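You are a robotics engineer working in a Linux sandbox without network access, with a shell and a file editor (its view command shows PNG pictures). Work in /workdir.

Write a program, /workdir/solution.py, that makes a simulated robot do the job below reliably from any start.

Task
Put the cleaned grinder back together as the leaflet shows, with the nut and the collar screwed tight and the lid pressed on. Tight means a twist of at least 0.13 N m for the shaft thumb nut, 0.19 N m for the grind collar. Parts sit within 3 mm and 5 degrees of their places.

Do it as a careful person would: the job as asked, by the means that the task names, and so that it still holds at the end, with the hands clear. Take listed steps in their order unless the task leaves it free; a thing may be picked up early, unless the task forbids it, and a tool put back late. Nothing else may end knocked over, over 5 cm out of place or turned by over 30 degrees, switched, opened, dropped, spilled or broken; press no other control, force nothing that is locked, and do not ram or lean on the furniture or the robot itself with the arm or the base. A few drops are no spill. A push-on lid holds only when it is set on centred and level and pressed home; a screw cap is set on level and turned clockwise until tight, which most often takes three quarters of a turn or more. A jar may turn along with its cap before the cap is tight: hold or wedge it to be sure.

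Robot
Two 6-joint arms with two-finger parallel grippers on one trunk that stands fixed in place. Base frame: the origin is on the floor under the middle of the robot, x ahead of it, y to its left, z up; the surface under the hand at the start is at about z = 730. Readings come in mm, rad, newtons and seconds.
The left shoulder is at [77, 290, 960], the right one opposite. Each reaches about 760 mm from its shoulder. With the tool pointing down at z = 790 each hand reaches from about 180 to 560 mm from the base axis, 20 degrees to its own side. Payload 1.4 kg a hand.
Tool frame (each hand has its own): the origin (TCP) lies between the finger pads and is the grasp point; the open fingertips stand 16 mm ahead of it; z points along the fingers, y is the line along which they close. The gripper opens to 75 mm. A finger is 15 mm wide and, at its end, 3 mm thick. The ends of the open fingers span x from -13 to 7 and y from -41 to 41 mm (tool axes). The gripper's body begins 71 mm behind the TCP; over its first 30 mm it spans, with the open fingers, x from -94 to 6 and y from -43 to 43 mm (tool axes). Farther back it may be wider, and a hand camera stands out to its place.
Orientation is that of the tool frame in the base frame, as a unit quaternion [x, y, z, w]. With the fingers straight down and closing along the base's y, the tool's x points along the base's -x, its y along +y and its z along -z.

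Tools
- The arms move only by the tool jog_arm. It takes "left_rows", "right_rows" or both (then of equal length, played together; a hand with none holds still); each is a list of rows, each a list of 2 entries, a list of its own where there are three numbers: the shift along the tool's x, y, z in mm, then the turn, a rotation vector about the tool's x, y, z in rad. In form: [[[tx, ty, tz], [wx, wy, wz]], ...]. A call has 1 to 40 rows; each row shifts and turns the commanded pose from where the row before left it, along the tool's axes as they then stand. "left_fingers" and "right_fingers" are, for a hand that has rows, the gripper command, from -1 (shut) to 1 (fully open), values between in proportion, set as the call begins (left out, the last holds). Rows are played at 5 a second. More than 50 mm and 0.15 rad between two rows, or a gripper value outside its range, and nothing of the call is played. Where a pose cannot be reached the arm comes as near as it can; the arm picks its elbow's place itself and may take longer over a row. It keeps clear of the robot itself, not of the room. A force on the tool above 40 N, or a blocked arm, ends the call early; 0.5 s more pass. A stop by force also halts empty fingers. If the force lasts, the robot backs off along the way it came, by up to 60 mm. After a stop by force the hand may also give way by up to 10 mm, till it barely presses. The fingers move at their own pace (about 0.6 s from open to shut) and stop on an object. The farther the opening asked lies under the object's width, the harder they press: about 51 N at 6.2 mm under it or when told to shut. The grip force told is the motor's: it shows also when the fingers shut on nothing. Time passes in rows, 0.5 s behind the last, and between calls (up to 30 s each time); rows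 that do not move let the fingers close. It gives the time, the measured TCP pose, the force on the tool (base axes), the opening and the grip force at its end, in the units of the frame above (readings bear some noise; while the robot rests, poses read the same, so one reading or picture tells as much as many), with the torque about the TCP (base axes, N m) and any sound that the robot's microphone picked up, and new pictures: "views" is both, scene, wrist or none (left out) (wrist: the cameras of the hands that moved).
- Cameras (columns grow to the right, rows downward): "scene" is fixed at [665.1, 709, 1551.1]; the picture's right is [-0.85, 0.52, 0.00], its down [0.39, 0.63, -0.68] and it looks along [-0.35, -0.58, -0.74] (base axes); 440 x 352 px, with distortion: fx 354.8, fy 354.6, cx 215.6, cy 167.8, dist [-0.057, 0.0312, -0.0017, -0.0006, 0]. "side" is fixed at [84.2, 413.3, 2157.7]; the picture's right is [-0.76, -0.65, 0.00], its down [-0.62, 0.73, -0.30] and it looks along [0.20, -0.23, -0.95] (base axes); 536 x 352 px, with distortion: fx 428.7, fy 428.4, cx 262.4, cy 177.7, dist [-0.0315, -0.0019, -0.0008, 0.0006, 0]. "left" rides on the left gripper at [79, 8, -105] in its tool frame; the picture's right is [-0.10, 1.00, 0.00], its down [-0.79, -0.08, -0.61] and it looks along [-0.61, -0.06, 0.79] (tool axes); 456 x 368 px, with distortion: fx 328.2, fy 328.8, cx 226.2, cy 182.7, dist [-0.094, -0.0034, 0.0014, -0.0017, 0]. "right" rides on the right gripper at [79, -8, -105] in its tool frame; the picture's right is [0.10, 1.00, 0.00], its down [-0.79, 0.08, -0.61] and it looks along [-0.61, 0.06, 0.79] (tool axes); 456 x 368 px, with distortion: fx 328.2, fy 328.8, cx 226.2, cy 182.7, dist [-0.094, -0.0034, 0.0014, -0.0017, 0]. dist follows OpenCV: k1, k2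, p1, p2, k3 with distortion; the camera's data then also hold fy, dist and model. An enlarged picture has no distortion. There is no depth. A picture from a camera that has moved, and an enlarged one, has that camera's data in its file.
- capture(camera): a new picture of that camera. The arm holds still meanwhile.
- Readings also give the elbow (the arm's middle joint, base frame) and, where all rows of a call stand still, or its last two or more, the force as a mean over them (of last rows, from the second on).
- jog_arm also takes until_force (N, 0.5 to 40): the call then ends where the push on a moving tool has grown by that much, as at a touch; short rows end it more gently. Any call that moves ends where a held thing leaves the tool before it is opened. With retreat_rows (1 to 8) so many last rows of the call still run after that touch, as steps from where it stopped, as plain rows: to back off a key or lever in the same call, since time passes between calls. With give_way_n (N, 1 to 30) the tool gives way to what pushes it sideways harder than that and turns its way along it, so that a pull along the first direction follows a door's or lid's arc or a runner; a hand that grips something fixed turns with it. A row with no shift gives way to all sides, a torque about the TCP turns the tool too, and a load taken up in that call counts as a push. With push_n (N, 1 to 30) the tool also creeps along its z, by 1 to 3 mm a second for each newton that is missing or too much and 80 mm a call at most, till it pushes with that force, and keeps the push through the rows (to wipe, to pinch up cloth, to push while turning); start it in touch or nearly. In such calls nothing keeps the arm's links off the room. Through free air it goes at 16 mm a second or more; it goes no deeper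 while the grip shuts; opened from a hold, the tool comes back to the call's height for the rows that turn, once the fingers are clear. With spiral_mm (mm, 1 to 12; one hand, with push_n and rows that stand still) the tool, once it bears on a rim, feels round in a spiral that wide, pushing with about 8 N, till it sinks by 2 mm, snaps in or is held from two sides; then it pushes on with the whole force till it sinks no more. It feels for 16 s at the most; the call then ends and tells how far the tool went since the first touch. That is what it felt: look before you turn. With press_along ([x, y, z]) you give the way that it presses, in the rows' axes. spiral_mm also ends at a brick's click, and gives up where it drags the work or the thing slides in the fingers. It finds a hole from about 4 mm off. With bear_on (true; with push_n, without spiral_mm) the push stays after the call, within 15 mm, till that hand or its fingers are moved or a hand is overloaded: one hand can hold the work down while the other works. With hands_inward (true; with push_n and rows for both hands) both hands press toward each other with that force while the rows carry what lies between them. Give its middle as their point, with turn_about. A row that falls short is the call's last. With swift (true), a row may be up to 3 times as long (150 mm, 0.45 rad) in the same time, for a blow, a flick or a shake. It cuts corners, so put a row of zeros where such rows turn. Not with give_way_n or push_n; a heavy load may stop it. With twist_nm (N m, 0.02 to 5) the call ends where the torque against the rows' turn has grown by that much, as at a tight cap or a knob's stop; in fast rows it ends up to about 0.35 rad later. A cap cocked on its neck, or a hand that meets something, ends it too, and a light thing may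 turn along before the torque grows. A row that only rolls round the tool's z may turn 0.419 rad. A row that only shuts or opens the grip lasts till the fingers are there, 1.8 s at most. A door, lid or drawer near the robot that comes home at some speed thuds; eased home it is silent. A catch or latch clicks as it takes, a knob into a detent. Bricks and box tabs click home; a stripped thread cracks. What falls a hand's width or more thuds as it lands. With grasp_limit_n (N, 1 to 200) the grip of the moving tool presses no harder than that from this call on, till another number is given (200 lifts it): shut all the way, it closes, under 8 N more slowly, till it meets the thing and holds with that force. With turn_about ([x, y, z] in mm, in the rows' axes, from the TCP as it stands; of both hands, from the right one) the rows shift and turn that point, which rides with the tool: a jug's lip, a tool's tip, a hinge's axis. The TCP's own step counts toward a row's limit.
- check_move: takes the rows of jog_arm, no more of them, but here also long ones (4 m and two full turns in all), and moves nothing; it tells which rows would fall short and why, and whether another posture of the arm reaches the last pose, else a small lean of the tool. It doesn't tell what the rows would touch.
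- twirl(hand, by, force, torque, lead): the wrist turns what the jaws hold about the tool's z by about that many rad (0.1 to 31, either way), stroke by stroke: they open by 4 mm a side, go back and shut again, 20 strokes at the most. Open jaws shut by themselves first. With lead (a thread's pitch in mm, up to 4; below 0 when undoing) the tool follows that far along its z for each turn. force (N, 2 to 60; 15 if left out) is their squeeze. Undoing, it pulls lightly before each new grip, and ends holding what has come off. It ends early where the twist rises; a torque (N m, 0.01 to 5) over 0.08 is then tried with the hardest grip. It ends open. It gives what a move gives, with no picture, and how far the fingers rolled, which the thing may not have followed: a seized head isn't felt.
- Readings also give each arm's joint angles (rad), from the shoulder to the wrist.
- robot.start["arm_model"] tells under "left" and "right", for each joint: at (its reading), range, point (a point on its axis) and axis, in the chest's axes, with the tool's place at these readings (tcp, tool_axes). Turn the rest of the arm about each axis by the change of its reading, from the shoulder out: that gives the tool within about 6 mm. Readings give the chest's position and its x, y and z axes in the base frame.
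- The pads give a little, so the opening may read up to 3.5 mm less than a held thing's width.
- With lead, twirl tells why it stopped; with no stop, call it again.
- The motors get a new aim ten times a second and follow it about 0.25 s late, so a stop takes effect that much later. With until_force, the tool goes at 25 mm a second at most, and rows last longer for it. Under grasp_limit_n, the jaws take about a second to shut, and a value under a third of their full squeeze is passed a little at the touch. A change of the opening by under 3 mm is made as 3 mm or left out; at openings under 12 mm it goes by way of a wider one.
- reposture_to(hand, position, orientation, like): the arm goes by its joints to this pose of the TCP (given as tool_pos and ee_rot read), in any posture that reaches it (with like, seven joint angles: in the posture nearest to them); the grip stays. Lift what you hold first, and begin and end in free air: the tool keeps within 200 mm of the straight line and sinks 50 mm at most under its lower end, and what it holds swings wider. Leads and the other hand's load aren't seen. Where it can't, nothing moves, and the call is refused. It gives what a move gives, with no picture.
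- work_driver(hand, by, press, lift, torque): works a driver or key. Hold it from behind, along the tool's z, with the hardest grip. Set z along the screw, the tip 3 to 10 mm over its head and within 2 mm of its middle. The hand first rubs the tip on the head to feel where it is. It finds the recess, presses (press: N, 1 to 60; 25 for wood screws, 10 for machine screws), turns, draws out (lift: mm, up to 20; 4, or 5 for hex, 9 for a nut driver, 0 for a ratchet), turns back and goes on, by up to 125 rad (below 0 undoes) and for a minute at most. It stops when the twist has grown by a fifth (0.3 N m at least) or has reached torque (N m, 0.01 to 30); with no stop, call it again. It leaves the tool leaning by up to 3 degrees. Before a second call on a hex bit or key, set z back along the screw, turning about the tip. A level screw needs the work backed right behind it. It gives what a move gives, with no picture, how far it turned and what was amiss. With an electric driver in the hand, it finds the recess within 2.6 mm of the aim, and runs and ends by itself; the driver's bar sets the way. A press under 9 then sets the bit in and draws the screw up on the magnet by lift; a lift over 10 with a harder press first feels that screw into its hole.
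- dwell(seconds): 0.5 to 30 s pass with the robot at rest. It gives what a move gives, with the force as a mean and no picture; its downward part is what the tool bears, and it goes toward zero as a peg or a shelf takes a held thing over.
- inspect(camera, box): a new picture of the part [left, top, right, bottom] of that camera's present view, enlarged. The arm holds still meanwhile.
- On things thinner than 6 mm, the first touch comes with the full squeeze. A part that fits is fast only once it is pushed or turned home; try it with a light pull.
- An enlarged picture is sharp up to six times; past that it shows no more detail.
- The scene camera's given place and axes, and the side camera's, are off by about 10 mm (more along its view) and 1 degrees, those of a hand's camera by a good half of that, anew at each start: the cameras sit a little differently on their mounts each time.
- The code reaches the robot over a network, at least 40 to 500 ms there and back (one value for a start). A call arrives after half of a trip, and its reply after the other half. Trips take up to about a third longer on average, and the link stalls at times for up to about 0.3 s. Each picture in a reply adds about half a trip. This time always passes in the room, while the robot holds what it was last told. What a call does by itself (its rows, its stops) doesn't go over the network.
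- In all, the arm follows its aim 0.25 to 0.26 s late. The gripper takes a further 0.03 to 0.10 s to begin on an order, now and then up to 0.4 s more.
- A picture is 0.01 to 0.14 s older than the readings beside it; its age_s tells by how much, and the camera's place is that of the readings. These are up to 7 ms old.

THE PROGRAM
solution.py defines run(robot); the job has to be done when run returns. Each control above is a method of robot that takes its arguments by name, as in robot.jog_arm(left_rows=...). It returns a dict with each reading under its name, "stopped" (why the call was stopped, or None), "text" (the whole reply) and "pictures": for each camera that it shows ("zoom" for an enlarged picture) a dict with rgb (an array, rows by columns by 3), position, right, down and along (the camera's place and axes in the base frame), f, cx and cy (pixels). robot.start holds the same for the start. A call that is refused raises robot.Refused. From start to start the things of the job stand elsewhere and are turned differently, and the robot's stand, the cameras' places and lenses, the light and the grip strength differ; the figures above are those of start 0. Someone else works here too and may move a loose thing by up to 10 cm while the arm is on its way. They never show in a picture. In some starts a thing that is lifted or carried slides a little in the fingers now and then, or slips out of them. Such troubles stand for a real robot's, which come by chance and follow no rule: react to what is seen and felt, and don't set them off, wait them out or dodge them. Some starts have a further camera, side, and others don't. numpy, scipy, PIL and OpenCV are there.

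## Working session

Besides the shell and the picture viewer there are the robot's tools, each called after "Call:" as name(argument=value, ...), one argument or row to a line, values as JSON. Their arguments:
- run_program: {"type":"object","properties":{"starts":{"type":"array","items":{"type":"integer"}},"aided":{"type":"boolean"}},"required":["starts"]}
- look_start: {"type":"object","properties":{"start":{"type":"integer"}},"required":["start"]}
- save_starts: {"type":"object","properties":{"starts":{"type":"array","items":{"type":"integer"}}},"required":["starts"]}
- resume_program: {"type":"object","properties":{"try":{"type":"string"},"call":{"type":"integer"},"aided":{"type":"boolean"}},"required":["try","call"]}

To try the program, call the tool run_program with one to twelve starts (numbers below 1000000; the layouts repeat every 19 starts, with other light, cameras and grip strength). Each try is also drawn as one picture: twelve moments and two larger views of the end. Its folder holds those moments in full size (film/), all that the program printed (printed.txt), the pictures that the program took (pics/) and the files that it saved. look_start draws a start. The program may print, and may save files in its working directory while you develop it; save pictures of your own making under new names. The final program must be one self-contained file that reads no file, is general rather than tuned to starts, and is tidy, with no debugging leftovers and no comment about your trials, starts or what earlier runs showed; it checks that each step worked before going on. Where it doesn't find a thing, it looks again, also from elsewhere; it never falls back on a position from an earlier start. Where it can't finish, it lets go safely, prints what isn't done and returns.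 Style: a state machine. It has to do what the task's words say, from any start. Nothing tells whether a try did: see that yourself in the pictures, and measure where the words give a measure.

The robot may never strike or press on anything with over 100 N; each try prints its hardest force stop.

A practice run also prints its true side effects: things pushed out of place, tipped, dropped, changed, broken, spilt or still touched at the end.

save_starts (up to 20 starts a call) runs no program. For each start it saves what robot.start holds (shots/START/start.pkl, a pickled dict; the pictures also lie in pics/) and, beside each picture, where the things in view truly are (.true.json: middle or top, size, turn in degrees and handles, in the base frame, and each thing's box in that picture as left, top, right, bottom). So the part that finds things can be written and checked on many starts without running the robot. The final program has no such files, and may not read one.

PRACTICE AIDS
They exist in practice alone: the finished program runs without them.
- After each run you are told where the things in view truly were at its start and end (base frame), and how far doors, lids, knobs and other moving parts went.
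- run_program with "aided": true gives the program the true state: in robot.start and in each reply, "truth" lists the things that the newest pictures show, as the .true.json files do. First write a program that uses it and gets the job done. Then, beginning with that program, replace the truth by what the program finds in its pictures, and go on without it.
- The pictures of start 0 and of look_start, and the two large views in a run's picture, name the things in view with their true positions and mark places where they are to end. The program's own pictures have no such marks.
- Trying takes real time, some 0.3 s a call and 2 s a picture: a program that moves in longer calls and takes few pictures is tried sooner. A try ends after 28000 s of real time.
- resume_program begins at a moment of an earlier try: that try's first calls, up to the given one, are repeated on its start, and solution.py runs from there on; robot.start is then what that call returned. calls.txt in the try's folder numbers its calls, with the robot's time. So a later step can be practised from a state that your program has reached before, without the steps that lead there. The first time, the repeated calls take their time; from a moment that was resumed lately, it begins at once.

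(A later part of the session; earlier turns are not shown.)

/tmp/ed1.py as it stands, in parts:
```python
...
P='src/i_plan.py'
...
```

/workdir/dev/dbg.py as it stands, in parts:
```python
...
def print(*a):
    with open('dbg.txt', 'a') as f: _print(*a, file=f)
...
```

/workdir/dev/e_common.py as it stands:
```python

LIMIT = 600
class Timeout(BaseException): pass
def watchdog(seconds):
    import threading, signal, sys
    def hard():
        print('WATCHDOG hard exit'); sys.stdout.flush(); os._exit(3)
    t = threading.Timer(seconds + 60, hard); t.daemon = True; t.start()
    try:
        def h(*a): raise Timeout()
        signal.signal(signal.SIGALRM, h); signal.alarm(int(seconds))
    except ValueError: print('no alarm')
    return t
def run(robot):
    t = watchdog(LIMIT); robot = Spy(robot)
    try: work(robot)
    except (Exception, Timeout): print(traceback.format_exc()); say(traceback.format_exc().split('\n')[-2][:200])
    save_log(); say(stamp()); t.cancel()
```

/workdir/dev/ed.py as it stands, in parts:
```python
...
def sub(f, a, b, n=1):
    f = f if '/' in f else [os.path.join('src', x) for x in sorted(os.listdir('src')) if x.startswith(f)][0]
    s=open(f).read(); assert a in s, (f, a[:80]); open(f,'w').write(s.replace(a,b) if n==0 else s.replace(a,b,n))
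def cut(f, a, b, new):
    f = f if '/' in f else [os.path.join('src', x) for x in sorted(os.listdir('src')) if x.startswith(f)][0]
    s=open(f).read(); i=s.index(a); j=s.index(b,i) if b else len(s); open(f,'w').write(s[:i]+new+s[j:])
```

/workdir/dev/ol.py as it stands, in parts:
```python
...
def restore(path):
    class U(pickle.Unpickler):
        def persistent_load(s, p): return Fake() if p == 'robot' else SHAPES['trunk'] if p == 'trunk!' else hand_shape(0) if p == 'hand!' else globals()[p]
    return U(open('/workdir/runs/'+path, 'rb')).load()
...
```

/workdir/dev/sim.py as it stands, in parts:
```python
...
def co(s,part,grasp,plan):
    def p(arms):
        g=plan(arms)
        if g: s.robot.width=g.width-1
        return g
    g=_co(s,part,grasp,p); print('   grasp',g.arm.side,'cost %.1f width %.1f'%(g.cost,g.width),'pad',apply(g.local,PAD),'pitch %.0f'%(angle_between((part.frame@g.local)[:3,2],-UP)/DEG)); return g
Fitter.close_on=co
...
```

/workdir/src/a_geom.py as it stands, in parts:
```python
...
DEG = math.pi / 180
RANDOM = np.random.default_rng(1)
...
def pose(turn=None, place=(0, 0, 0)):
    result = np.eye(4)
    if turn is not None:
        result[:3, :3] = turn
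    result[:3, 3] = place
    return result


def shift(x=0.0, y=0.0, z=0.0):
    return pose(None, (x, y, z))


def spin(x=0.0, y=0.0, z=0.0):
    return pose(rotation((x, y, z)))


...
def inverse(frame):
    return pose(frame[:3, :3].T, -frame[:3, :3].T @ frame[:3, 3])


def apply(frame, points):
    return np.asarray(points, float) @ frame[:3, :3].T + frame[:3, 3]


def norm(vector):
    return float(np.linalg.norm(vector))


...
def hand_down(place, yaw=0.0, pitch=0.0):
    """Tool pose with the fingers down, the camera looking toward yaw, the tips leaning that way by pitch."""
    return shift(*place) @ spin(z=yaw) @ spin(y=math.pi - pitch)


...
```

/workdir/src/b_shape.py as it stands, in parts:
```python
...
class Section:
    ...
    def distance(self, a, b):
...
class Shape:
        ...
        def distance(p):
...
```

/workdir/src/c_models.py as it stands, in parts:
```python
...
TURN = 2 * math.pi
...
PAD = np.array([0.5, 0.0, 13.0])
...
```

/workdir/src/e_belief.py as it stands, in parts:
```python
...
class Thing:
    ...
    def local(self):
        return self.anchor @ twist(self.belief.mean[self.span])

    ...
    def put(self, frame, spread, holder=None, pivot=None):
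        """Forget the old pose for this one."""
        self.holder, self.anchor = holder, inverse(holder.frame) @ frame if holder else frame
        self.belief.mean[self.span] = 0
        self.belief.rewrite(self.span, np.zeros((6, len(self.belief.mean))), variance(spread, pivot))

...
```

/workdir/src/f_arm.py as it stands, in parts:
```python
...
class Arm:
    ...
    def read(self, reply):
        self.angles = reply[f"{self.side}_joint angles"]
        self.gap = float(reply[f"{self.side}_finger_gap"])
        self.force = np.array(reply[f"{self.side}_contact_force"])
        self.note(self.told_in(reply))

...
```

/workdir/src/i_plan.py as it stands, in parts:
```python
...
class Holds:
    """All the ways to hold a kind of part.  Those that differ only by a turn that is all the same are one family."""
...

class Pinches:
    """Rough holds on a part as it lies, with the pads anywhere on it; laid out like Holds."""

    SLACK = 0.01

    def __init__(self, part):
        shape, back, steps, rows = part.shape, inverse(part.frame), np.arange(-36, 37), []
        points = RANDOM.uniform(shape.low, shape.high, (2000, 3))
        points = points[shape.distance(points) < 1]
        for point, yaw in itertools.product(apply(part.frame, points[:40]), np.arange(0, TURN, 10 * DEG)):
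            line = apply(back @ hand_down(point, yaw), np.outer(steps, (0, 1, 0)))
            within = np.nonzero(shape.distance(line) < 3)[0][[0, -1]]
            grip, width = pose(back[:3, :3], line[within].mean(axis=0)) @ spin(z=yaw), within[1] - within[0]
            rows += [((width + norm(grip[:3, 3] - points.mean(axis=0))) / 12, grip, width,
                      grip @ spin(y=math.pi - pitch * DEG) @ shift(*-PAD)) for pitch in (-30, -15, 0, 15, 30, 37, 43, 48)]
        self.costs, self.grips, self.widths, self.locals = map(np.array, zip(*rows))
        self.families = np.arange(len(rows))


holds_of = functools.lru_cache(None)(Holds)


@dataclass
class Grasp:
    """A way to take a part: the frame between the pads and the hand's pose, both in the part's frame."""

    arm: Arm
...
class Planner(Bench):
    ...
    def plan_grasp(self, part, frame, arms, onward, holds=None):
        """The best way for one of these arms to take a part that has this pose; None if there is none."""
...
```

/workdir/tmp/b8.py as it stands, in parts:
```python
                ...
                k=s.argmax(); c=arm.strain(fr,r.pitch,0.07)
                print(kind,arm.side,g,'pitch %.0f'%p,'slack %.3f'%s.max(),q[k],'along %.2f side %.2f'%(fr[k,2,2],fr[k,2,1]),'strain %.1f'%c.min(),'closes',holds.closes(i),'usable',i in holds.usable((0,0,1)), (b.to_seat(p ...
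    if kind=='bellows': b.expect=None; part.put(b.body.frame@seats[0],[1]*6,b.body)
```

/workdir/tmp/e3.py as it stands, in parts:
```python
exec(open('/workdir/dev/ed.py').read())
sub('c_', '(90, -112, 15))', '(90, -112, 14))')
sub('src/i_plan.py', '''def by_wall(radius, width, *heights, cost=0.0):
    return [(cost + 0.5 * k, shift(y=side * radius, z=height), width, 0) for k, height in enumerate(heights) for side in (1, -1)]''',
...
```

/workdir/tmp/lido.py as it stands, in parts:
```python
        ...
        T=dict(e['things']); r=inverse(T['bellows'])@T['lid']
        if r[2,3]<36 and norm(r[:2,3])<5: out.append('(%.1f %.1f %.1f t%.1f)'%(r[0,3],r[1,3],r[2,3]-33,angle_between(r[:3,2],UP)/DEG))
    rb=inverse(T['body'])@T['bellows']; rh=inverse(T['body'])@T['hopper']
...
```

```bash
cd /workdir && cat src/i_skills.py && cat dev/ol.py && cat tmp/c10.py
```

```text
# ---------------------------------------------------------------- taking, seating and setting down parts

class Lost(Setback):
    """A thing is not where it was."""

    def __init__(self, thing):
        super().__init__(f"the {thing.kind} is not where it was")
        self.thing = thing


def level_axes(shape, frame):
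    """The room's axes at the middle of a shape, in the shape's own frame."""
    return pose(frame[:3, :3].T, (shape.low + shape.high) / 2)


def depth_in(part, hand, way):
    """How far a part stands out over the pads of a hand with this pose, in a direction."""
    return (apply(part.frame, part.shape.points) @ way).max() - apply(hand, PAD) @ way


class Fitter(Planner):
    """The hands' skills."""

    MARKS = ("collar", "hopper", "bellows")

    def look_for(self, arm, part):
        """Look at a part that a hand is about to take.  Tells whether it was found; None if the camera cannot see it."""
        return self.sight(arm, [part])[0] if self.in_sight(arm, part) else None

    def close_on(self, part, grasp, plan):
        """Shut the fingers on a part, with the grasp planned anew as it is seen better.  Returns that grasp."""
        seen = False
        for look in range(3):
            arm, goal = grasp.arm, part.frame @ grasp.local
            hover = shift(*(self.HOVER * way_out(goal))) @ goal
            distance, angle = gap_between(arm.frame, hover)
            if look and distance < 12 and angle < 0.1:
                break
            self.travel(arm, hover, grasp.opening)
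            found = self.look_for(arm, part)
            if found is False:
                raise Lost(part)
            seen, grasp = seen or found, plan([arm]) if look < 2 else grasp
            if not grasp:
                raise Setback(f"the {part.kind} cannot be taken as planned")
        goal = part.frame @ grasp.local
        clear = min(depth_in(part, goal, way_out(goal)) + 11, self.HOVER)
        arm.settle(shift(*(clear * way_out(goal))) @ goal, (max(grasp.opening - 10, 0), grasp.opening), 1.6)
        if (grasp.width < 25 or not seen) and self.look_for(arm, part) is False and not seen:
            raise Lost(part)
        arm.settle(part.frame @ grasp.local, (grasp.opening, grasp.width + 5), 1.0 + 0.02 * grasp.width)
        arm.grip(0, RECIPES[part.kind].force)
        return grasp

    def take(self, part, grasp, onward):
        """Pick a part up from the table or from the grinder."""
        grasp = self.close_on(part, grasp, lambda arms: self.plan_grasp(part, part.frame, arms, onward))
        arm, way, rise = grasp.arm, way_out(part.frame @ grasp.local), 30
        if abs(arm.gap - grasp.width + 1) > min(4, 0.6 * grasp.width):
            raise Setback(f"the fingers missed the {part.kind}") if part.holder else Lost(part)
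        if part.holder is self.body:
            way, rise = self.body.frame[:3, 2], RECIPES[part.kind].guide + 8
        self.hold(arm, part, grasp)
        arm.slide(rise * way)

    def tug(self, part):
        """Pinch a part that offers no proper grasp, and draw it to a freer place.  It may turn on the way."""
        pinches = Pinches(part)

        def plan(arms):
            return self.plan_grasp(part, part.frame, arms, lambda *_: 0, pinches)

        grasp = plan(self.arms)
        if not grasp or self.close_on(part, grasp, plan).arm.gap < 2:
            raise Lost(part)
        arm, rise = grasp.arm, BOARD + 9 - apply(part.frame, sole(part.shape))[:, 2].min()
        arm.load, arm.width = part, arm.gap
        part.hand_over(arm, (2, 2, 1, 0.1, 0.1, 0.2), level_axes(part.shape, part.frame))
        arm.slide(rise * UP + 5 * unit((arm.chain.base - part.middle) * (1, 1, 0)), 4)
        arm.slide(self.plan_tug(arm))
        arm.slide(-8 * UP, 4)
        self.let_go(arm, None, UP, 35, grasp.opening)

    def hold(self, arm, part, grasp):
        """The fingers have shut on a part: it has come to their middle and lies along the pads."""
        arm.load, arm.width = part, arm.gap
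        centre, line = grasp.grip[:3, 3], grasp.grip[:3, 2]
        unsure = angle_between(part.frame[:3, 2], UP) > 0.1 or grasp.width < 8
        part.hand_over(arm, (0.4, 0.4, 0.3, 0.03, 0.03, 0.06) * np.array(3 if unsure else 1), centre)
        closing = np.r_[part.local[1, :3], 0, 0, 0]
        self.belief.rewrite(part.span, np.eye(len(self.belief.mean))[part.span], 9 * np.outer(closing, closing))
        lines = [line, grasp.grip[:3, 0]] if centre[0] and part.kind == "chute" else [line]
        jacobian = [closing[:3] @ adjoint(shift(*-centre))[:3], *(np.r_[0, 0, 0, np.cross(line, closing[:3])] for line in lines)]
        miss = np.r_[-apply(part.local, centre)[1], -np.dot(lines, closing[:3])]
        self.belief.constrain(jacobian @ part.jacobian_from(arm), miss, [0.2 + 0.6 * unsure] + [0.02] * len(lines))

    def see_held(self, arm, look):
        """Look at a held part; it is sought more widely if it has slid in the fingers."""
        part, local = arm.load, arm.load.local
        pads = inverse(local) @ shift(*PAD)
        for spread in ((2.5, 0.4, 2.5, 0.05, 0.2, 0.05), (4, 0.6, 4, 0.12, 0.35, 0.12), None):
            if look() is not False:
                return
            if spread:
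                part.loosen(spread, pads)
        part.put(arm.frame @ local, (1, 0.5, 1, 0.03, 0.05, 0.03), arm, pads)
        raise Setback(f"the {part.kind} is not in the fingers as it was")

    def reconcile(self, part, arms):
        """Seek a held part afresh with both cameras, led by the one that has missed it.  The old pose stands unless both find it."""
        kept = part.anchor, self.belief.mean.copy(), self.belief.cov.copy()
        part.loosen((3, 0.5, 3, 0.06, 0.22, 0.06), inverse(part.local) @ shift(*PAD))
        if not all(self.sight(arm, [part])[0] for arm in arms):
            part.anchor, self.belief.mean, self.belief.cov = kept

    def post_watcher(self, arm, part, descent):
        """Bring the other hand's camera where it sees a held part come down, from the side.  Returns that arm, or None."""
        watcher, middle = self.other(arm), part.middle
        points = apply(part.frame, probes(part.shape)[::3, :3])
        covers = self.covers(part, ()) + [(hand_shape(round(arm.gap)), shift(*descent) @ arm.frame, 0.8)]

        def merit(eye):
            angle = angle_between(eye - middle, arm.camera.frame[:3, 3] - middle)
            shown = (self.showing(points, eye, part, [arm]) + 2 * (1 - hidden_by(covers, points + descent, eye).mean())) / 3
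            return min(1, 1.25 * shown) ** 1.5 * min(1, math.sin(angle) / 0.75)

        local = apply(inverse(watcher.camera.frame), middle)
        if (150 < local[2] < 340 and angle_between(local, (0, -0.2, 1)) < 0.25 and merit(watcher.camera.frame[:3, 3]) > 0.7
                and self.room(watcher).from_robot(watcher.q) > 30):
            return watcher
        frame = self.viewpoint(watcher, middle, (250, 300, 350), merit, (25, 35, 12, 45), 45)
        return watcher if frame is not None and self.go(watcher, frame, 75) else None

    def compare(self, arm, part):
        """Look at a part and the grinder in one picture.  Returns the part's fit, False or None."""
        marks = [thing for thing in self.things if thing.holder is self.body and thing is not part and thing.kind in self.MARKS]
        things = [self.body, *sorted(marks, key=lambda thing: thing.local[2, 3])[-2:], part]
        seat = RECIPES[part.kind].seat
        seat = apply(self.body.frame, seat if part.kind in ("cup", "chute") else (0, 0, seat[2] - 8 if marks else 135))
        around = seat + 42 * np.array([(1, 0, 0), (-1, 0, 0), (0, 1, 0), (0, -1, 0), (0, 0, -0.4)])
        points = np.vstack([apply(part.frame, part.shape.points), around])
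        *known, found = self.sight(arm, things, points, 3)
        if False in known and not any(known):
            slant = angle_between(self.body.frame[:3, 2], UP)
            self.body.loosen((8, 8, 0.3 + 20 * slant, 0.002 + slant / 5, 0.002 + slant / 5, 0.15), (25, 0, 0))
            if not any(self.sight(arm, things[:-1])):
                raise Lost(self.body)
            found = self.sight(arm, things, points, 3)[-1]
        return found

    def offset(self, part, seat):
        """A part's place relative to a seat, and its tilt."""
        relative = inverse(self.body.frame @ seat) @ part.frame
        return relative[:3, 3], angle_between(relative[:3, 2], UP)

    def insert(self, arm, part):
        """Bring a held part down into its place, or onto its thread.  Returns the seat."""
        recipe, clear = RECIPES[part.kind], RECIPES[part.kind].guide + 3
        way = self.body.frame[:3, 2]

        def goal():
            return self.body.frame @ seat @ inverse(part.local)

        for look in range(3):
            best = self.to_seat(part, False)(arm, inverse(part.local), arm.gap + 1)
            if not best:
                raise Setback(f"the {part.kind} cannot be seated as it is held")
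            _, place, drop = best
            seat = place @ shift(*-recipe.gives * unit(apply(inverse(part.local), PAD) * (1, 1, 0)))
            hover = shift(*((clear + arm.RUN_UP) * way)) @ goal()
            distance, angle = gap_between(arm.frame, hover)
            if look and distance < 12 and angle < 0.1:
                break
            self.travel(arm, hover)
            self.see_held(arm, lambda: self.compare(arm, part))
        watcher = self.post_watcher(arm, part, -arm.RUN_UP * way)
        if watcher and recipe.width < 25 and self.compare(watcher, part) is False:
            self.reconcile(part, (watcher, arm))

        def look():
            fits = [self.compare(camera, part) for camera in (watcher, arm) if camera]
            return any(fits) or (False if False in fits else None)

        def height():
            return self.offset(part, seat)[0][2]

        def astray():
            return norm(self.offset(part, seat)[0][:2])

        for attempt in range(5):
            arm.line_up(goal, way, clear, 0.8, lambda: self.see_held(arm, look))
            for level in sorted({max(recipe.guide - 3.5, drop - 1), max(recipe.guide - 8, drop - 1), drop - 1})[::-1]:
                if height() > level:
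                    arm.advance(shift(*(level * way)) @ goal(), 2 if level > recipe.guide - 9 else 4)
                for _ in range(2):
                    if height() > max(level + 1.2, drop + 0.8) and astray() < 5:
                        arm.wiggle(shift(*((height() - 1) * way)) @ goal(), 1.8 + 0.4 * attempt, -1.5 * way)
                if height() > level + 3 or astray() > 5:
                    break
            part.loosen((0.5, 0.5, 1, 0.04, 0.04, 0.03), apply(inverse(part.local), PAD))
            look()
            if height() < recipe.rest + recipe.drop + 1.5 and astray() < 2.8:
                return place
            arm.slide(max(clear + 4 - height(), 5) * way, 5)
            if watcher and self.compare(watcher, part) is False:
                self.reconcile(part, (watcher, arm))
            elif attempt:
                part.loosen(np.array([1, 0.2, 1, 0.01, 0.02, 0.01]) * min(2, recipe.guide / 3, norm(part.shape.high) / 20),
                            inverse(part.local) @ shift(*PAD))
        raise Setback(f"the {part.kind} does not go in")

    def let_go(self, arm, holder, way, rise, opening=13):
        """Open the fingers and leave; the part stays with a holder, or in the room."""
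        part = arm.load
        arm.follow([arm.q])
        arm.grip(max(arm.gap + 6, opening))
        arm.load = None
        part.hand_over(holder, (1, 1, 1, 0.03, 0.03, 0.05))
        self.leave(arm, way, max(rise, depth_in(part, arm.frame, way) + 22))

    def set_down(self, part):
        """Lay a held part on a free place of the board; it is let go askew if the hand has no room otherwise."""
        arm, destination = part.holder, self.to_board(part, (0, 6, -6, 12, -12, 30, -30, 50, -50))
        for _ in range(3):
            before = part.local
            way = destination(arm, inverse(before), arm.gap + 1)
            if not way:
                raise Setback(f"no place to set the {part.kind} down")
            frame, goal = way[1:]
            self.travel(arm, shift(z=8 + arm.RUN_UP) @ lowered(part.shape, goal @ before, BOARD) @ inverse(before))
            with contextlib.suppress(Setback):
                self.see_held(arm, lambda: self.sight(arm, [part])[0])
            if gap_between(before, part.local)[1] < 0.1:
                break
        goal = lowered(part.shape, goal @ part.local, BOARD) @ inverse(part.local)
        arm.glide(shift(z=8) @ goal, UP, 0)
        arm.advance(shift(z=-1) @ goal)
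        self.let_go(arm, None, UP, 35)
        frame = shift(*(part.middle - apply(frame, (part.shape.low + part.shape.high) / 2)) * (1, 1, 0)) @ frame
        loose = 0.005 if frame[2, 2] > 0.99 else 0.08
        part.put(frame, (4, 4, 0.3 + 20 * loose, loose, loose, 0.15), None, level_axes(part.shape, frame))

    def confirm(self, part, enough, afresh=False):
        """Look at a part on the grinder till enough cameras have found it.  Tells whether any has; None if none sees it."""
        fits = []
        for moving, arm in itertools.product((afresh, True), self.arms):
            if sum(map(bool, fits)) >= (1 if moving and not afresh else enough):
                break
            if self.face(arm, part) if moving else self.in_sight(arm, part):
                fits.append(self.compare(arm, part))
                if fits[-1] is False and fits.count(False) == 2 and not any(fits):
                    part.loosen((3, 3, 8, 0.2, 0.2, 0.2), level_axes(part.shape, np.eye(4)))
        return any(fits) or (False if False in fits else None)

    def nearest_seat(self, part):
        local = inverse(self.body.frame) @ part.frame
        return min(self.seats(part), key=lambda seat: np.dot(gap_between(seat, local), (1, 20)))

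    def misfit(self, part):
        """How far a part on the grinder is from its place, as a share of what is allowed."""
        recipe = RECIPES[part.kind]
        seat = self.nearest_seat(part) @ twist(recipe.droop)
        place, tilt = self.offset(part, seat)
        turn = gap_between(seat, part.local)[1] if recipe.turns < 24 else tilt
        leeway = 5 * DEG + 1.2 / (part.shape.high - part.shape.low).max()
        if part.kind == "spring":
            return max(norm(place[:2]) / 4.5, place[2] / 3, turn / (2 * leeway))
        return max(norm(place[:2]) / 2.8, -place[2] / 3, (place[2] - recipe.rest) / 2.5, turn / leeway)
exec(open('/workdir/dev/load.py').read())
class Fake:
    class Refused(Exception): pass
    def check_move(s,**k): return {}
def restore(path):
    class U(pickle.Unpickler):
        def persistent_load(s, p): return Fake() if p == 'robot' else SHAPES['trunk'] if p == 'trunk!' else hand_shape(0) if p == 'hand!' else globals()[p]
    return U(open('/workdir/runs/'+path, 'rb')).load()
def place_arm(arm,F,gap=None):
    arm.adrift=True; arm.note(arm.chain.forward(arm.joints_for(F))); arm.aim=arm.told
    if gap is not None: arm.gap=gap
def why(b,arm,q,load=True):
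    F=arm.frame_at(q); balls=arm.balls(q,arm.gap,F); n=len(balls)
    if arm.load: balls=np.vstack([balls,moved(F,arm.load_balls())])
    out=[]
    for t in b.things:
        if t is arm.load: continue
        d=t.shape.distance(apply(inverse(t.frame),balls[:,:3]),70)-balls[:,3]
        if d.min()<14: out.append('%s %.1f %s'%(t.kind,d.min(),'load' if d.argmin()>=n else 'link%d'%d.argmin() if d.argmin()<12 else 'hand'))
    return out,'robot %.0f alone %.0f slack %.2f'%(b.room(arm).from_robot(q),b.room(arm,alone=True).from_robot(q),arm.chain.slack(q))
exec(open('/workdir/dev/ol.py').read())
b=restore('048_start10/cp_01.pkl')
part=next(p for p in b.parts if p.kind=='chute'); print(part.frame, b.board.frame, [ (t.kind,t.frame[:3,3]) for t in b.things if t.kind=='leaflet'])
arm=b.arms[0]; print(arm.chain.base, b.belief.mean[arm.span])
g=b.plan_grasp(part,part.frame,b.arms,lambda *_:0); print('proper',g)
room=b.room(arm,[part],[(part.shape,part.frame)],True)
for loc in [(-35,0,33),(-30,0,33),(-25,0,33),(-20,0,33),(-14,0,33),(0,0,6),(0,0,20),(-36,0,16)]:
  for up in (0,5,8):
    p=apply(part.frame,loc)+up*UP; rad=heading(p-arm.chain.base); out=[]
    for pitch in (40,45,48,51,54):
        ok=[]
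        for dy in range(-60,61,10):
            F=hand_down(p,rad+dy*DEG,pitch*DEG)@shift(*-PAD); q=arm.joints_for(F)
            if arm.chain.slack(q)>0.01 and b.room(arm,[part],alone=True).spaces(F,hand_balls(30),1)[0]>0.5: ok.append(dy)
        out.append('%d:%s'%(pitch,(ok[0],ok[-1]) if ok else '-'))
    print(loc,up,p,'rad %.0f'%(rad/DEG),out)
```

```bash
cd /workdir && sed -n 1,203p src/b_shape.py | grep -n "def distance" -A22 && grep -n "chute" src/c_models.py && grep -n "def hand_down" -A8 src/*.py && cat src/l_job.py
```

```text
37:    def distance(self, a, b):
38-        if self.table is None:
39-            axes = [np.arange(lo, hi + self.cell, self.cell) for lo, hi in zip(self.low, self.high)]
40-            self.table = polygon_distance(self.outline, np.stack(np.meshgrid(*axes, indexing="ij"), -1))
41-        near_a, near_b = np.clip(a, self.low[0], self.high[0]), np.clip(b, self.low[1], self.high[1])
42-        rows = ((near_a - self.low[0]) / self.cell + 0.5).astype(int)
43-        columns = ((near_b - self.low[1]) / self.cell + 0.5).astype(int)
44-        return self.table[rows, columns] + np.hypot(a - near_a, b - near_b)
45-
46-
47-class Shape:
48-    """A rigid thing: solids for hiding and colliding, and edges that show in pictures.
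49-
50-    It looks the same after a turn by `period` about its z; 0 stands for any turn.
51-    """
52-
53-    def __init__(self, spacing=1.5, period=0.0):
54-        self.spacing, self.period = spacing, period
55-        self.solids, self.flanks = [], []
56-        self.points, self.tangents = np.zeros((0, 3)), np.zeros((0, 3))
57-        self.low, self.high = np.full(3, np.inf), np.full(3, -np.inf)
58-
59-    def solid(self, distance, low, high):
--
93:        def distance(p):
94-            x, y = p[..., 0] - centre[0], p[..., 1] - centre[1]
95-            radius = np.hypot(x, y)
96-            result = section.distance(radius, p[..., 2])
97-            if half < 3.14:
98-                aside = np.abs(wrap(np.arctan2(y, x) - middle)) - half
99-                aside = radius * np.sin(np.clip(aside, -1.5, 1.5))
100-                result = np.where((result > 0) & (aside > 0), np.hypot(result, aside), np.maximum(result, aside))
101-            return result
102-
103-        extent = [(centre[0] + r * math.cos(angle), centre[1] + r * math.sin(angle), z)
104-                  for r, z in profile for angle in np.linspace(*arc, 49)]
105-        self.solid(distance, np.min(extent, axis=0), np.max(extent, axis=0))
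106-        for i in rims:
107-            self.circle(*profile[i], centre, arc)
108-        for i in sides:
109-            self.flanks.append((np.array(centre, float), profile[i], profile[i + 1], middle, half))
110-
111-    def prism(self, outline, foot, top, frame=np.eye(4), levels=(), corners=()):
112-        """An outline drawn up along z; it shows at the given levels and upright at the given corners."""
113-        section, back = Section(outline), inverse(frame)
114-
115:        def distance(p):
116-            p = apply(back, p)
117-            flat = section.distance(p[..., 0], p[..., 1])
118-            rise = np.maximum(foot - p[..., 2], p[..., 2] - top)
119-            return np.where((flat > 0) & (rise > 0), np.hypot(flat, rise), np.maximum(flat, rise))
120-
121-        ends = apply(frame, [(x, y, z) for x, y in outline for z in (foot, top)])
122-        self.solid(distance, ends.min(axis=0), ends.max(axis=0))
123-        for z in levels:
124-            for a, b in zip(outline, list(outline[1:]) + [outline[0]]):
125-                self.line(*apply(frame, [(*a, z), (*b, z)]))
126-        for i in corners:
127-            self.line(*apply(frame, [(*outline[i], foot), (*outline[i], top)]))
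128-
129-    def box(self, xs, ys, zs, frame=np.eye(4), shown=True):
130-        outline = [(xs[0], ys[0]), (xs[1], ys[0]), (xs[1], ys[1]), (xs[0], ys[1])]
131-        self.prism(outline, *zs, frame, zs if shown else (), range(4) if shown else ())
132-
133-    def hull(self, corners):
134-        """The convex solid with these corners."""
135-        planes = np.unique(ConvexHull(corners).equations.round(6), axis=0)
136-        self.solid(lambda p: (p @ planes[:, :3].T + planes[:, 3]).max(axis=-1),
137-                   np.min(corners, axis=0), np.max(corners, axis=0))
--
143:    def distance(self, points, within=6.0):
144-        """Signed distance of points from the thing, cut off at `within`: one number, or one for each point."""
145-        result = np.zeros(len(points)) + within
146-        near = np.nonzero(beyond(points, self.low, self.high) < result)[0]
147-        points = points[near]
148-        for distance, low, high in self.solids if len(near) else ():
149-            close = beyond(points, low, high) < np.maximum(result[near], 0)
150-            if close.any():
151-                result[near[close]] = np.minimum(result[near[close]], distance(points[close]))
152-        return result
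153-
154-    def edges_from(self, eye):
155-        """Points and tangents of the edges and of the outline seen from a place."""
156-        points, tangents = [self.points], [self.tangents]
157-        for centre, (r0, z0), (r1, z1), middle, half in self.flanks:
158-            away = eye[:2] - centre
159-            cosine = (r0 + (r1 - r0) / (z1 - z0) * (eye[2] - z0)) / max(norm(away), 1e-6)
160-            n = self.count(math.hypot(r1 - r0, z1 - z0))
161-            for sign in (-1, 1) if abs(cosine) < 0.95 else ():
162-                angle = heading(away) + sign * math.acos(cosine)
163-                if abs(wrap(angle - middle)) <= half:
164-                    out = np.array([math.cos(angle), math.sin(angle)])
165-                    start, end = np.append(centre + r0 * out, z0), np.append(centre + r1 * out, z1)
94:def chute_shape():
144:    """The board's holder for the chute."""
184:    "chute": chute_shape(),
src/a_geom.py:102:def hand_down(place, yaw=0.0, pitch=0.0):
src/a_geom.py-103-    """Tool pose with the fingers down, the camera looking toward yaw, the tips leaning that way by pitch."""
src/a_geom.py-104-    return shift(*place) @ spin(z=yaw) @ spin(y=math.pi - pitch)
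src/a_geom.py-105-
src/a_geom.py-106-
src/a_geom.py-107-# ---------------------------------------------------------------- arm kinematics
src/a_geom.py-108-
src/a_geom.py-109-class Chain:
src/a_geom.py-110-    """Forward and inverse kinematics of one arm, from the model that the robot tells."""


# ---------------------------------------------------------------- the state machine

class Job(Finder):
    """The state machine.  Each state is a method that does one step and returns the next state."""

    PATIENCE = 18
    LID_FORCE = 30.0

    def __init__(self, robot):
        super().__init__(robot)
        self.done, self.direct, self.misplaced, self.troubles = [], False, False, 0

    def run(self):
        state = self.decide
        while state:
            try:
                state = state()
            except Exception as setback:
                state = self.meet(setback, state)

    def meet(self, setback, state):
        """A step did not work out: note what follows from that."""
        print(f"Setback: {setback}.")
        self.troubles += 3 if state == self.search else 1
        if isinstance(setback, Lost):
            self.lose(setback.thing)
        if state == self.search and self.missing == [self.part]:
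            self.recall(self.part)
        if state == self.seat and self.body not in self.missing:
            self.direct = False
        if state == self.fetch:
            self.misplaced = False
        for arm in self.arms:
            if arm.errand is not None:
                arm.spoilt.append(arm.errand)
            arm.errand = None
        return self.recover if self.troubles <= self.PATIENCE else self.give_up

    def decide(self):
        """Choose the next state from how things stand."""
        if self.troubles > self.PATIENCE:
            return self.give_up
        if not self.parts:
            return self.look_over
        if self.missing:
            return self.search
        if not self.part:
            return self.choose
        if self.part.holder in self.arms:
            return self.seat if self.direct else self.lay_aside
        return self.check if self.part.holder is self.body and not self.misplaced else self.fetch

    def look_over(self):
        self.survey()
        return self.decide

    def search(self):
        self.gather()
        return self.decide

    def choose(self):
        """Go on to the leaflet's next part."""
        left = [part for part in self.parts if part not in self.done]
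        if not left:
            return self.finish
        self.part, self.troubles = min(left, key=lambda part: list(RECIPES).index(part.kind)), 0
        for arm in self.arms:
            arm.spoilt = []
        return self.decide

    def fetch(self):
        """Take the part: to its seat if a grasp leads there well, else to a better place on the board."""
        part = self.part
        onward = self.families(part, self.to_seat(part))
        grasp, self.direct = self.plan_grasp(part, part.frame, self.arms, onward), True
        if not grasp or grasp.cost > 6:
            aside = self.families(part, self.to_board(part, (0,) if part.kind == "chute" else (0, 11, -11)))
            detour = self.plan_grasp(part, part.frame, self.arms, aside)
            if detour and (not grasp or detour.cost + 1.5 < grasp.cost):
                grasp, onward, self.direct = detour, aside, False
        if not grasp and part.holder:
            raise Lost(part)
        if not grasp:
            return self.draw_out
        self.take(part, grasp, onward)
        self.misplaced = False
        return self.decide

    def draw_out(self):
        self.troubles, self.direct = self.troubles + 1, False
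        self.tug(self.part)
        return self.decide

    def lay_aside(self):
        self.troubles += 1
        self.set_down(self.part)
        return self.decide

    def seat(self):
        part, arm, recipe = self.part, self.part.holder, RECIPES[self.part.kind]
        seat = self.insert(arm, part)
        height = self.offset(part, seat)[0][2] if recipe.rest else 0
        self.let_go(arm, self.body, self.body.frame[:3, 2], max(35, recipe.guide + 15))
        self.expect(part, seat @ shift(z=height))
        return self.decide

    def expect(self, part, local):
        """A part should now lie on the grinder in about this pose."""
        recipe = RECIPES[part.kind]
        spread = (1, 1, 1.3 if part.kind == "spring" else 3, 0.04, 0.04, 1 if recipe.turns == 24 else 0.05)
        part.put(self.body.frame @ local @ twist(recipe.droop), spread, self.body)

    def check(self):
        """See whether the part sits in its place; a doubt gets a second opinion from other sides."""
        part = self.part
        found = self.confirm(part, 2)
        if found and self.misfit(part) > 1:
            part.loosen((1.5, 1.5, 3, 0.06, 0.06, 0.1), level_axes(part.shape, np.eye(4)))
            found = self.confirm(part, 2, True)
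        if found is False:
            raise Lost(part)
        if self.misfit(part) > 1:
            self.misplaced = True
            raise Setback(f"the {part.kind} is not in its place")
        return self.tighten if part.kind in THREADS else self.press_lid if part.kind == "lid" else self.tick

    def tighten(self):
        self.screw(self.part)
        return self.verify

    def press_lid(self):
        self.press(self.part, self.LID_FORCE)
        return self.verify

    def verify(self):
        """A part that was screwed or pressed on has to be all the way down."""
        part = self.part
        part.loosen((0.5, 0.5, 1.5, 0.02, 0.02, 0.1), level_axes(part.shape, np.eye(4)))
        found, height = self.confirm(part, 2), self.offset(part, self.nearest_seat(part))[0][2]
        if found is False or self.misfit(part) > 1 or part.kind in THREADS and height > 2.5:
            raise Setback(f"the {part.kind} is not all the way down")
        return self.tick

    def tick(self):
        print(f"The {self.part.kind} is in its place.")
        self.done.append(self.part)
        self.part = None
        return self.decide

    def recover(self):
        """See what the hands still hold, and bring them out into free air."""
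        for arm in self.arms:
            arm.jog([arm.aim] * 3)
            if arm.dropped:
                self.note_fall(arm)
            if self.room(arm, alone=True).clearance(arm.q, arm.gap, arm.load_balls()) < 8:
                if not arm.load:
                    arm.grip(max(arm.gap + 6, 13))
                on_body = self.part and norm((self.body.frame[:3, 3] - arm.frame[:3, 3])[:2]) < 100
                self.leave(arm, self.body.frame[:3, 2] if on_body else way_out(arm.frame), 45)
        return self.decide

    def note_fall(self, arm):
        """A part has left the fingers: over its seat it may have fallen in."""
        part, arm.load = arm.load, None
        part.hand_over(None, [1] * 6)
        seat = self.nearest_seat(part)
        if norm(self.offset(part, seat)[0][:2]) < 8:
            self.expect(part, seat @ shift(z=RECIPES[part.kind].rest))
        else:
            self.lose(part)

    def recall(self, part):
        """A part that went missing at the grinder and is nowhere on the table may lie on the grinder after all."""
        if norm((part.middle - self.body.frame[:3, 3])[:2]) < 110 and part.middle[2] > BOARD + 40:
            self.missing, self.unknown, self.misplaced = [], 0, False
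            self.things.append(part)
            self.expect(part, self.nearest_seat(part) @ shift(z=RECIPES[part.kind].rest))

    def give_up(self):
        """Lay down what is held, get clear, and tell what is left."""
        for arm in self.arms:
                if arm.load:
                    self.set_down(arm.load)
        left = [part.kind for part in self.parts if part not in self.done] or ["everything"]
        print("Not done: " + ", ".join(sorted(left, key=[*RECIPES, "everything"].index)) + ".")
        return self.finish

    def finish(self):
        for arm in self.arms * 2:
                self.park(arm)
        return None


def run(robot):
    Job(robot).run()
```

```bash
cd /workdir && cat > tmp/e1.py <<'EOF'
exec(open('/workdir/dev/ed.py').read())
cut('src/i_plan.py','class Pinches:','holds_of = functools','''class Pinches:
    """Rough holds on a part as it lies, wherever two of its sides lie opposite each other; laid out like Holds."""

    SLACK = 0.01

    def __init__(self, part):
        shape, back, steps, rows = part.shape, inverse(part.frame), np.arange(-36, 36.1, 0.5), []
        lines = np.array([(x, y, 0) for x in (-4, 0, 4) for y in steps])
        points = RANDOM.uniform(shape.low, shape.high, (4000, 3))
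        points = points[shape.distance(points) < 1]
        for point, yaw in itertools.product(apply(part.frame, points[:120]), np.arange(0, TURN, 10 * DEG)):
            frame = back @ hand_down(point, yaw)
            inside = (shape.distance(apply(frame, lines)) < 0.8).reshape(3, -1)
            first, last = steps[inside.argmax(axis=1)], -steps[inside[:, ::-1].argmax(axis=1)]
            widths, middles = last - first, (first + last) / 2
            taper, slant = abs(widths[2] - widths[0]) / 8, np.ptp(middles) / 8
            if inside.any(axis=1).all() and taper < 0.3 and slant < 0.6:
                grip, width = pose(back[:3, :3], apply(frame, (0, middles[1], 0))) @ spin(z=yaw), widths.max()
                cost = (width + norm(grip[:3, 3] - points.mean(axis=0))) / 12 + 4 * taper + 3 * slant
                rows += [(cost, grip, width, grip @ spin(y=math.pi - pitch * DEG) @ shift(*-PAD))
                         for pitch in (-30, -15, 0, 15, 30, 37, 42, 45, 48, 51, 54)]
        self.costs, self.grips, self.widths, self.locals = map(np.array, zip(*rows))
        self.families = np.arange(len(rows))


''')
EOF
cat dev/ed.py; python tmp/e1.py; sed -n '/^class Pinches/,/^holds_of/p' src/i_plan.py | tail -8
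cat > tmp/c11.py <<'EOF'
exec(open('/workdir/dev/ol.py').read())
import time
b=restore('048_start10/cp_01.pkl')
part=next(p for p in b.parts if p.kind=='chute'); print(part.frame)
F0=part.frame.copy()
for dx in (0,4,8,12):
  for rep in range(2):
    part.put(shift(dx*0.94,-dx*0.34,0)@F0,[1,1,1,.01,.01,.01],None)
    t=time.time(); P=Pinches(part); t1=time.time()
    g=b.plan_grasp(part,part.frame,b.arms,lambda *_:0,P)
    if g:
        G=part.frame@g.local
        print(dx,len(P.costs),'%.1f %.1f'%(t1-t,time.time()-t1),g.arm.name if hasattr(g.arm,'name') else '', 'grip',g.grip[:3,3].round(1),'closing',g.local[:3,1].round(2),'w',g.width,'cost %.1f'%g.cost,'pitch %.0f'%(math.acos(-G[2,2])/DEG))
    else: print(dx,len(P.costs),None)
EOF
export OMP_NUM_THREADS=1 OPENBLAS_NUM_THREADS=1; python tmp/c11.py; sed -n 94,112p src/c_models.py
```

```text
import os; os.chdir('/workdir')
def sub(f, a, b, n=1):
    f = f if '/' in f else [os.path.join('src', x) for x in sorted(os.listdir('src')) if x.startswith(f)][0]
    s=open(f).read(); assert a in s, (f, a[:80]); open(f,'w').write(s.replace(a,b) if n==0 else s.replace(a,b,n))
def cut(f, a, b, new):
    f = f if '/' in f else [os.path.join('src', x) for x in sorted(os.listdir('src')) if x.startswith(f)][0]
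    s=open(f).read(); i=s.index(a); j=s.index(b,i) if b else len(s); open(f,'w').write(s[:i]+new+s[j:])
                cost = (width + norm(grip[:3, 3] - points.mean(axis=0))) / 12 + 4 * taper + 3 * slant
                rows += [(cost, grip, width, grip @ spin(y=math.pi - pitch * DEG) @ shift(*-PAD))
                         for pitch in (-30, -15, 0, 15, 30, 37, 42, 45, 48, 51, 54)]
        self.costs, self.grips, self.widths, self.locals = map(np.array, zip(*rows))
        self.families = np.arange(len(rows))


holds_of = functools.lru_cache(None)(Holds)
[[  0.71  -0.15   0.69 673.94]
 [ -0.67   0.15   0.72  31.85]
 [ -0.21  -0.98   0.   740.48]
 [  0.     0.     0.     1.  ]]
0 8998 0.6 0.1  grip [-22.4  -9.1  32.9] closing [-0.06  0.02  1.  ] w 15.0 cost 5.4 pitch 51
0 9130 0.6 0.0  grip [-22.2  -8.8  32.7] closing [-0.06  0.02  1.  ] w 15.0 cost 5.6 pitch 48
4 9878 None
4 8536 None
8 9196 0.7 0.0  grip [-33.   -9.8  33. ] closing [-0.67  0.15  0.72] w 20.0 cost 6.3 pitch 48
8 9592 None
12 9614 0.7 0.1  grip [-31.4  -9.2  32.9] closing [-0.54  0.12  0.83] w 17.5 cost 7.7 pitch 48
12 9966 None
def chute_shape():
    """Origin in the spout's mouth, x away from the tower."""
    shape = turned([(8, 0), (11, 0), (11, 37.7), (9.2, 39.9), (0, 39.9), (0, 25), (8, 25)], (1,), (0, 1, 2), TURN)
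    shape.circle(9.2, 39.9, arc=(-2.3, 2.3))
    shape.prism([(-6.3, -10.6), (-39.6, -10.6), (-39.6, 10.6), (-6.3, 10.6)], 26, 39.7, corners=range(4))
    for z in (26, 39.7):
        shape.path([(-6.3, -10.6, z), (-39.6, -10.6, z), (-39.6, 10.6, z), (-6.3, 10.6, z)])
    shape.box((-38.5, -33.5), (-8, 8), (11.7, 26))
    return shape


def sweeper_shape():
    shape = turned([(4.65, 0), (19.8, 0), (19.8, 2.45), (8.85, 2.45), (8.85, 12), (4.65, 12)], (3,), period=TURN / 3)
    for k in range(3):
        shape.box((8.85, 19.55), (-0.92, 0.92), (2.45, 5.2), spin(z=k * TURN / 3))
    return shape


def cone_shape():
```

```bash
cd /workdir && grep -n "^PAD\|^HAND_BALLS" -A7 src/*.py | head -60; grep -n "def hand_balls" -A14 src/*.py; grep -n "def strain" -A22 src/f_arm.py
```

```text
src/c_models.py:12:HAND_BALLS = np.array([(x, y, z, 8) for x in np.linspace(-87, -1, 8) for y in np.linspace(-36, 36, 7) for z in (-78, -94)] +
src/c_models.py-13-                      [(x, y, z, radius) for x, z, radius in ((71, -107, 19), (90, -112, 14)) for y in (-16, 0, 16)] +
src/c_models.py-14-                      [(-44, 0, -115, 35), (-44, 0, -150, 35), (-85, 0, -118, 28), (50, 0, -132, 16), (15, 0, -148, 16)], float)
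src/c_models.py-15-# The hand as the robot's own check for collisions sees it.
src/c_models.py-16-COARSE_HAND = np.array([(x, side * y, z, r) for side in (1, -1) for x, y, z, r in (
src/c_models.py-17-    (-9, 39, 9, 19), (5, 56, -40, 12), (-20, 63, -70, 14), (-74, 52, -58, 19), (-35, 55, -31, 13),
src/c_models.py-18-    (-35, 5, -140, 37), (32, 5, -140, 17), (71, 13, -107, 17), (90, 16, -112, 13))], float)
src/c_models.py:19:PAD = np.array([0.5, 0.0, 13.0])
src/c_models.py-20-
src/c_models.py-21-
src/c_models.py-22-@functools.lru_cache(64)
src/c_models.py-23-def hand_shape(gap):
src/c_models.py-24-    """The gripper, with the edges that its own camera sees."""
src/c_models.py-25-    shape = Shape()
src/c_models.py-26-    for side in (1, -1):
src/c_models.py:40:def hand_balls(gap):
src/c_models.py-41-    """The gripper as balls (x, y, z, radius) for testing room; they grow with the distance from the tips."""
src/c_models.py-42-    balls = []
src/c_models.py-43-    for k, z in enumerate(np.r_[17, 14, 11, 8:-68:-3.5]):
src/c_models.py-44-        front, _, pad, thick, thin = (np.interp(-z, -FINGER[:, 0], FINGER[:, column]) for column in range(1, 6))
src/c_models.py-45-        back = z - 25.5
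src/c_models.py-46-        inner = int((front - back) / (3.5 + 0.15 * (17 - z))) if k < 5 or k % 2 else 0
src/c_models.py-47-        for share in np.linspace(0, 1, 2 + inner):
src/c_models.py-48-            for y in (pad, thick + share * (thin - thick)):
src/c_models.py-49-                balls += [(front + share * (back - front), side * (gap / 2 + y), z, 0.03 * (17 - z)) for side in (1, -1)]
src/c_models.py-50-    return np.vstack([balls, HAND_BALLS])
src/c_models.py-51-
src/c_models.py-52-
src/c_models.py-53-def turned(profile, sides=(), rims=None, period=0.0):
src/c_models.py-54-    shape = Shape(1.0, period)
108:    def strain(self, frames, pitch, least=0.05):
109-        """How awkward each of a stack of poses is for a hand that should lean by `pitch`; infinite if it is impossible."""
110-        stand, drift = self.ends()
111-        q = self.chain.solve_all(inverse(stand) @ frames @ inverse(drift)) - self.belief.mean[self.span][6:12]
112-        slack, (back, side, along) = self.chain.slack(q), frames[:, 2, :3].T
113-        lean = np.arctan2(-back, -along)
114-        costs = (0.35 * np.abs(q[:, 5]) + 0.4 * np.abs(q[:, 4] - math.pi / 2) + 5 * np.maximum(0, 0.2 - slack)
115-                 + 2 * np.abs(side) + 1.15 * np.abs(lean - pitch) + 2 * np.maximum(0, np.abs(lean) - 0.6))
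116-        for failed in self.spoilt:
117-            turned_by = 3 - (frames[:, :3, :3] * failed[:3, :3]).sum(axis=(1, 2))
118-            costs += 1.2 * np.exp(-8 * turned_by) * (np.linalg.norm(frames[:, :3, 3] - failed[:3, 3], axis=1) < 100)
119-        return np.where((slack > least) & (along < -0.34) & (np.abs(side) < 0.55), costs, np.inf)
120-
121-    def jacobian(self):
122-        points, axes, tool = self.chain.links(self.q + self.bend(self.q))
123-        joints = adjoint(inverse(tool)) @ np.c_[np.cross(points, axes), axes].T
124-        result = np.zeros((6, len(self.belief.mean)))
125-        result[:, self.span] = np.c_[adjoint(inverse(tool) @ shift(*self.chain.base)), joints,
126-                                     joints[:, 1:5] * self.weights(self.q), np.eye(6)]
127-        return result
128-
129-    def balls(self, q, gap=None, frame=None):
130-        """The arm as balls (x, y, z, radius): coarse and as read, or, given a gap, with the true hand in detail."""
```

```bash
cd /workdir && cat > tmp/e1.py <<'EOF'
exec(open('/workdir/dev/ed.py').read())
f='src/i_plan.py'
sub(f,'lines = np.array([(x, y, 0) for x in (-4, 0, 4) for y in steps])','lines = np.array([(x, y, 2) for x in (-4, 0, 4) for y in steps])')
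sub(f,'(4000, 3))','(8000, 3))')
sub(f,'points[:120]','points[:300]')
sub(f,'apply(frame, lines)) < 0.8)','apply(frame, lines)) < 0.4)')
EOF
python tmp/e1.py; export OMP_NUM_THREADS=1 OPENBLAS_NUM_THREADS=1; sed -i 's/for dx in (0,4,8,12)/for dx in (-10,0,4,8,12,16)/' tmp/c11.py; python tmp/c11.py
```

```text
[[  0.71  -0.15   0.69 673.94]
 [ -0.67   0.15   0.72  31.85]
 [ -0.21  -0.98   0.   740.48]
 [  0.     0.     0.     1.  ]]
-10 20372 1.6 0.1  grip [-17.6  -8.4  33. ] closing [-0.06  0.02  1.  ] w 14.0 cost 4.6 pitch 51
-10 21714 1.6 0.2  grip [-16.5  -7.4  32.9] closing [-0.06  0.02  1.  ] w 14.0 cost 4.6 pitch 51
0 22638 1.7 0.1  grip [-22.  -10.6  32.6] closing [-0.06  0.02  1.  ] w 14.0 cost 5.2 pitch 51
0 21802 1.6 0.1  grip [-25.   -9.   32.7] closing [-0.23  0.05  0.97] w 14.5 cost 5.8 pitch 48
4 20482 1.6 0.1  grip [-27.6 -10.5  32.8] closing [-0.39  0.09  0.92] w 15.5 cost 6.2 pitch 48
4 21648 1.6 0.1  grip [-26.9 -11.2  33. ] closing [-0.23  0.05  0.97] w 14.5 cost 5.8 pitch 48
8 20812 1.6 0.1  grip [-29.8  -9.9  32.9] closing [-0.39  0.09  0.92] w 15.5 cost 6.6 pitch 48
8 21670 1.7 0.1  grip [-29.6  -9.3  32.9] closing [-0.39  0.09  0.92] w 15.5 cost 6.6 pitch 48
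12 21252 None
12 19382 None
16 21274 None
16 21010 None
```

```bash
cd /workdir && cat dev/lg.py dev/build.sh dev/x.py; wc -l dev/dbg.py dev/e_common.py dev/e_job.py; for s in 0 1 7 8 10 12 17 18 15 21; do echo "== $s"; grep -h "Setback" runs/048_start$s/printed.txt | cut -c1-140; done
```

```text
import sys,glob,re
run,pat=sys.argv[1],sys.argv[2] if len(sys.argv)>2 else ''
f=sorted(glob.glob('/workdir/runs/%s'%run))[-1]+'/dbg.txt'; L=open(f).read().split('\n')
if pat:
    i=next(k for k,l in enumerate(L) if re.search(pat,l)); n=int(sys.argv[3]) if len(sys.argv)>3 else 60
    L=L[i+min(n,0):i+max(n,1)]
for l in L:
    if re.search(r'pic\d+ . (body|fingers) 0\.',l): continue
    l=re.sub(r'\s+',' ',l).replace('[ ','[').replace('moved(cam)','mv').replace('np.float64','')
    l=re.sub(r'(-?\d+\.\d)\d+',r'\1',l) if not re.search('pic|misfit|locate|lag',l) else l
    print(l[:190])
#!/bin/bash
# usage: build.sh [dev files...]  -> solution.py
cd /workdir; cat src/*.py > solution.py
for f in "$@"; do cat dev/$f.py >> solution.py; done
python3 -m py_compile solution.py && wc -l solution.py

LIMIT = 6500; STOP_AFTER = None; SAVE_SEARCH = False
traced(Fitter, 'reconcile', lambda s, r, t, part, arms: truth_err(part))
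def pull(b):
    lid = next(p for p in b.parts if p.kind == 'lid'); way = b.body.frame[:3, 2]
    def peek(arm):
        b.compare(arm, lid); return truth_of('bellows')[0][0][2]
    onward = b.families(lid, b.to_seat(lid)); g = b.plan_grasp(lid, lid.frame, b.arms, onward)
    g = b.close_on(lid, g, lambda arms: b.plan_grasp(lid, lid.frame, arms, onward)); arm = g.arm; b.hold(arm, lid, g)
    z0 = peek(arm); start = arm.frame
    for k in range(3):
        arm.slide(2.5 * way); z1 = peek(arm)
        if arm.frame[2, 3] - start[2, 3] > 3: break
    say('PULL hand %.1f bellows %.1f' % (arm.frame[2, 3] - start[2, 3], z1 - z0))
    arm.advance(shift(z=-1) @ start); b.let_go(arm, b.body, way, 35)
_finish = Job.finish
def finish(self):
    if len(self.done) == len(self.parts):
        try: pull(self)
        except Exception as e: say('pull failed', e)
    return _finish(self)
Job.finish = finish
  108 dev/dbg.py
   18 dev/e_common.py
   52 dev/e_job.py
  178 total
== 0
== 1
== 7
== 8
== 10
== 12
== 17
== 18
== 15
== 21
```

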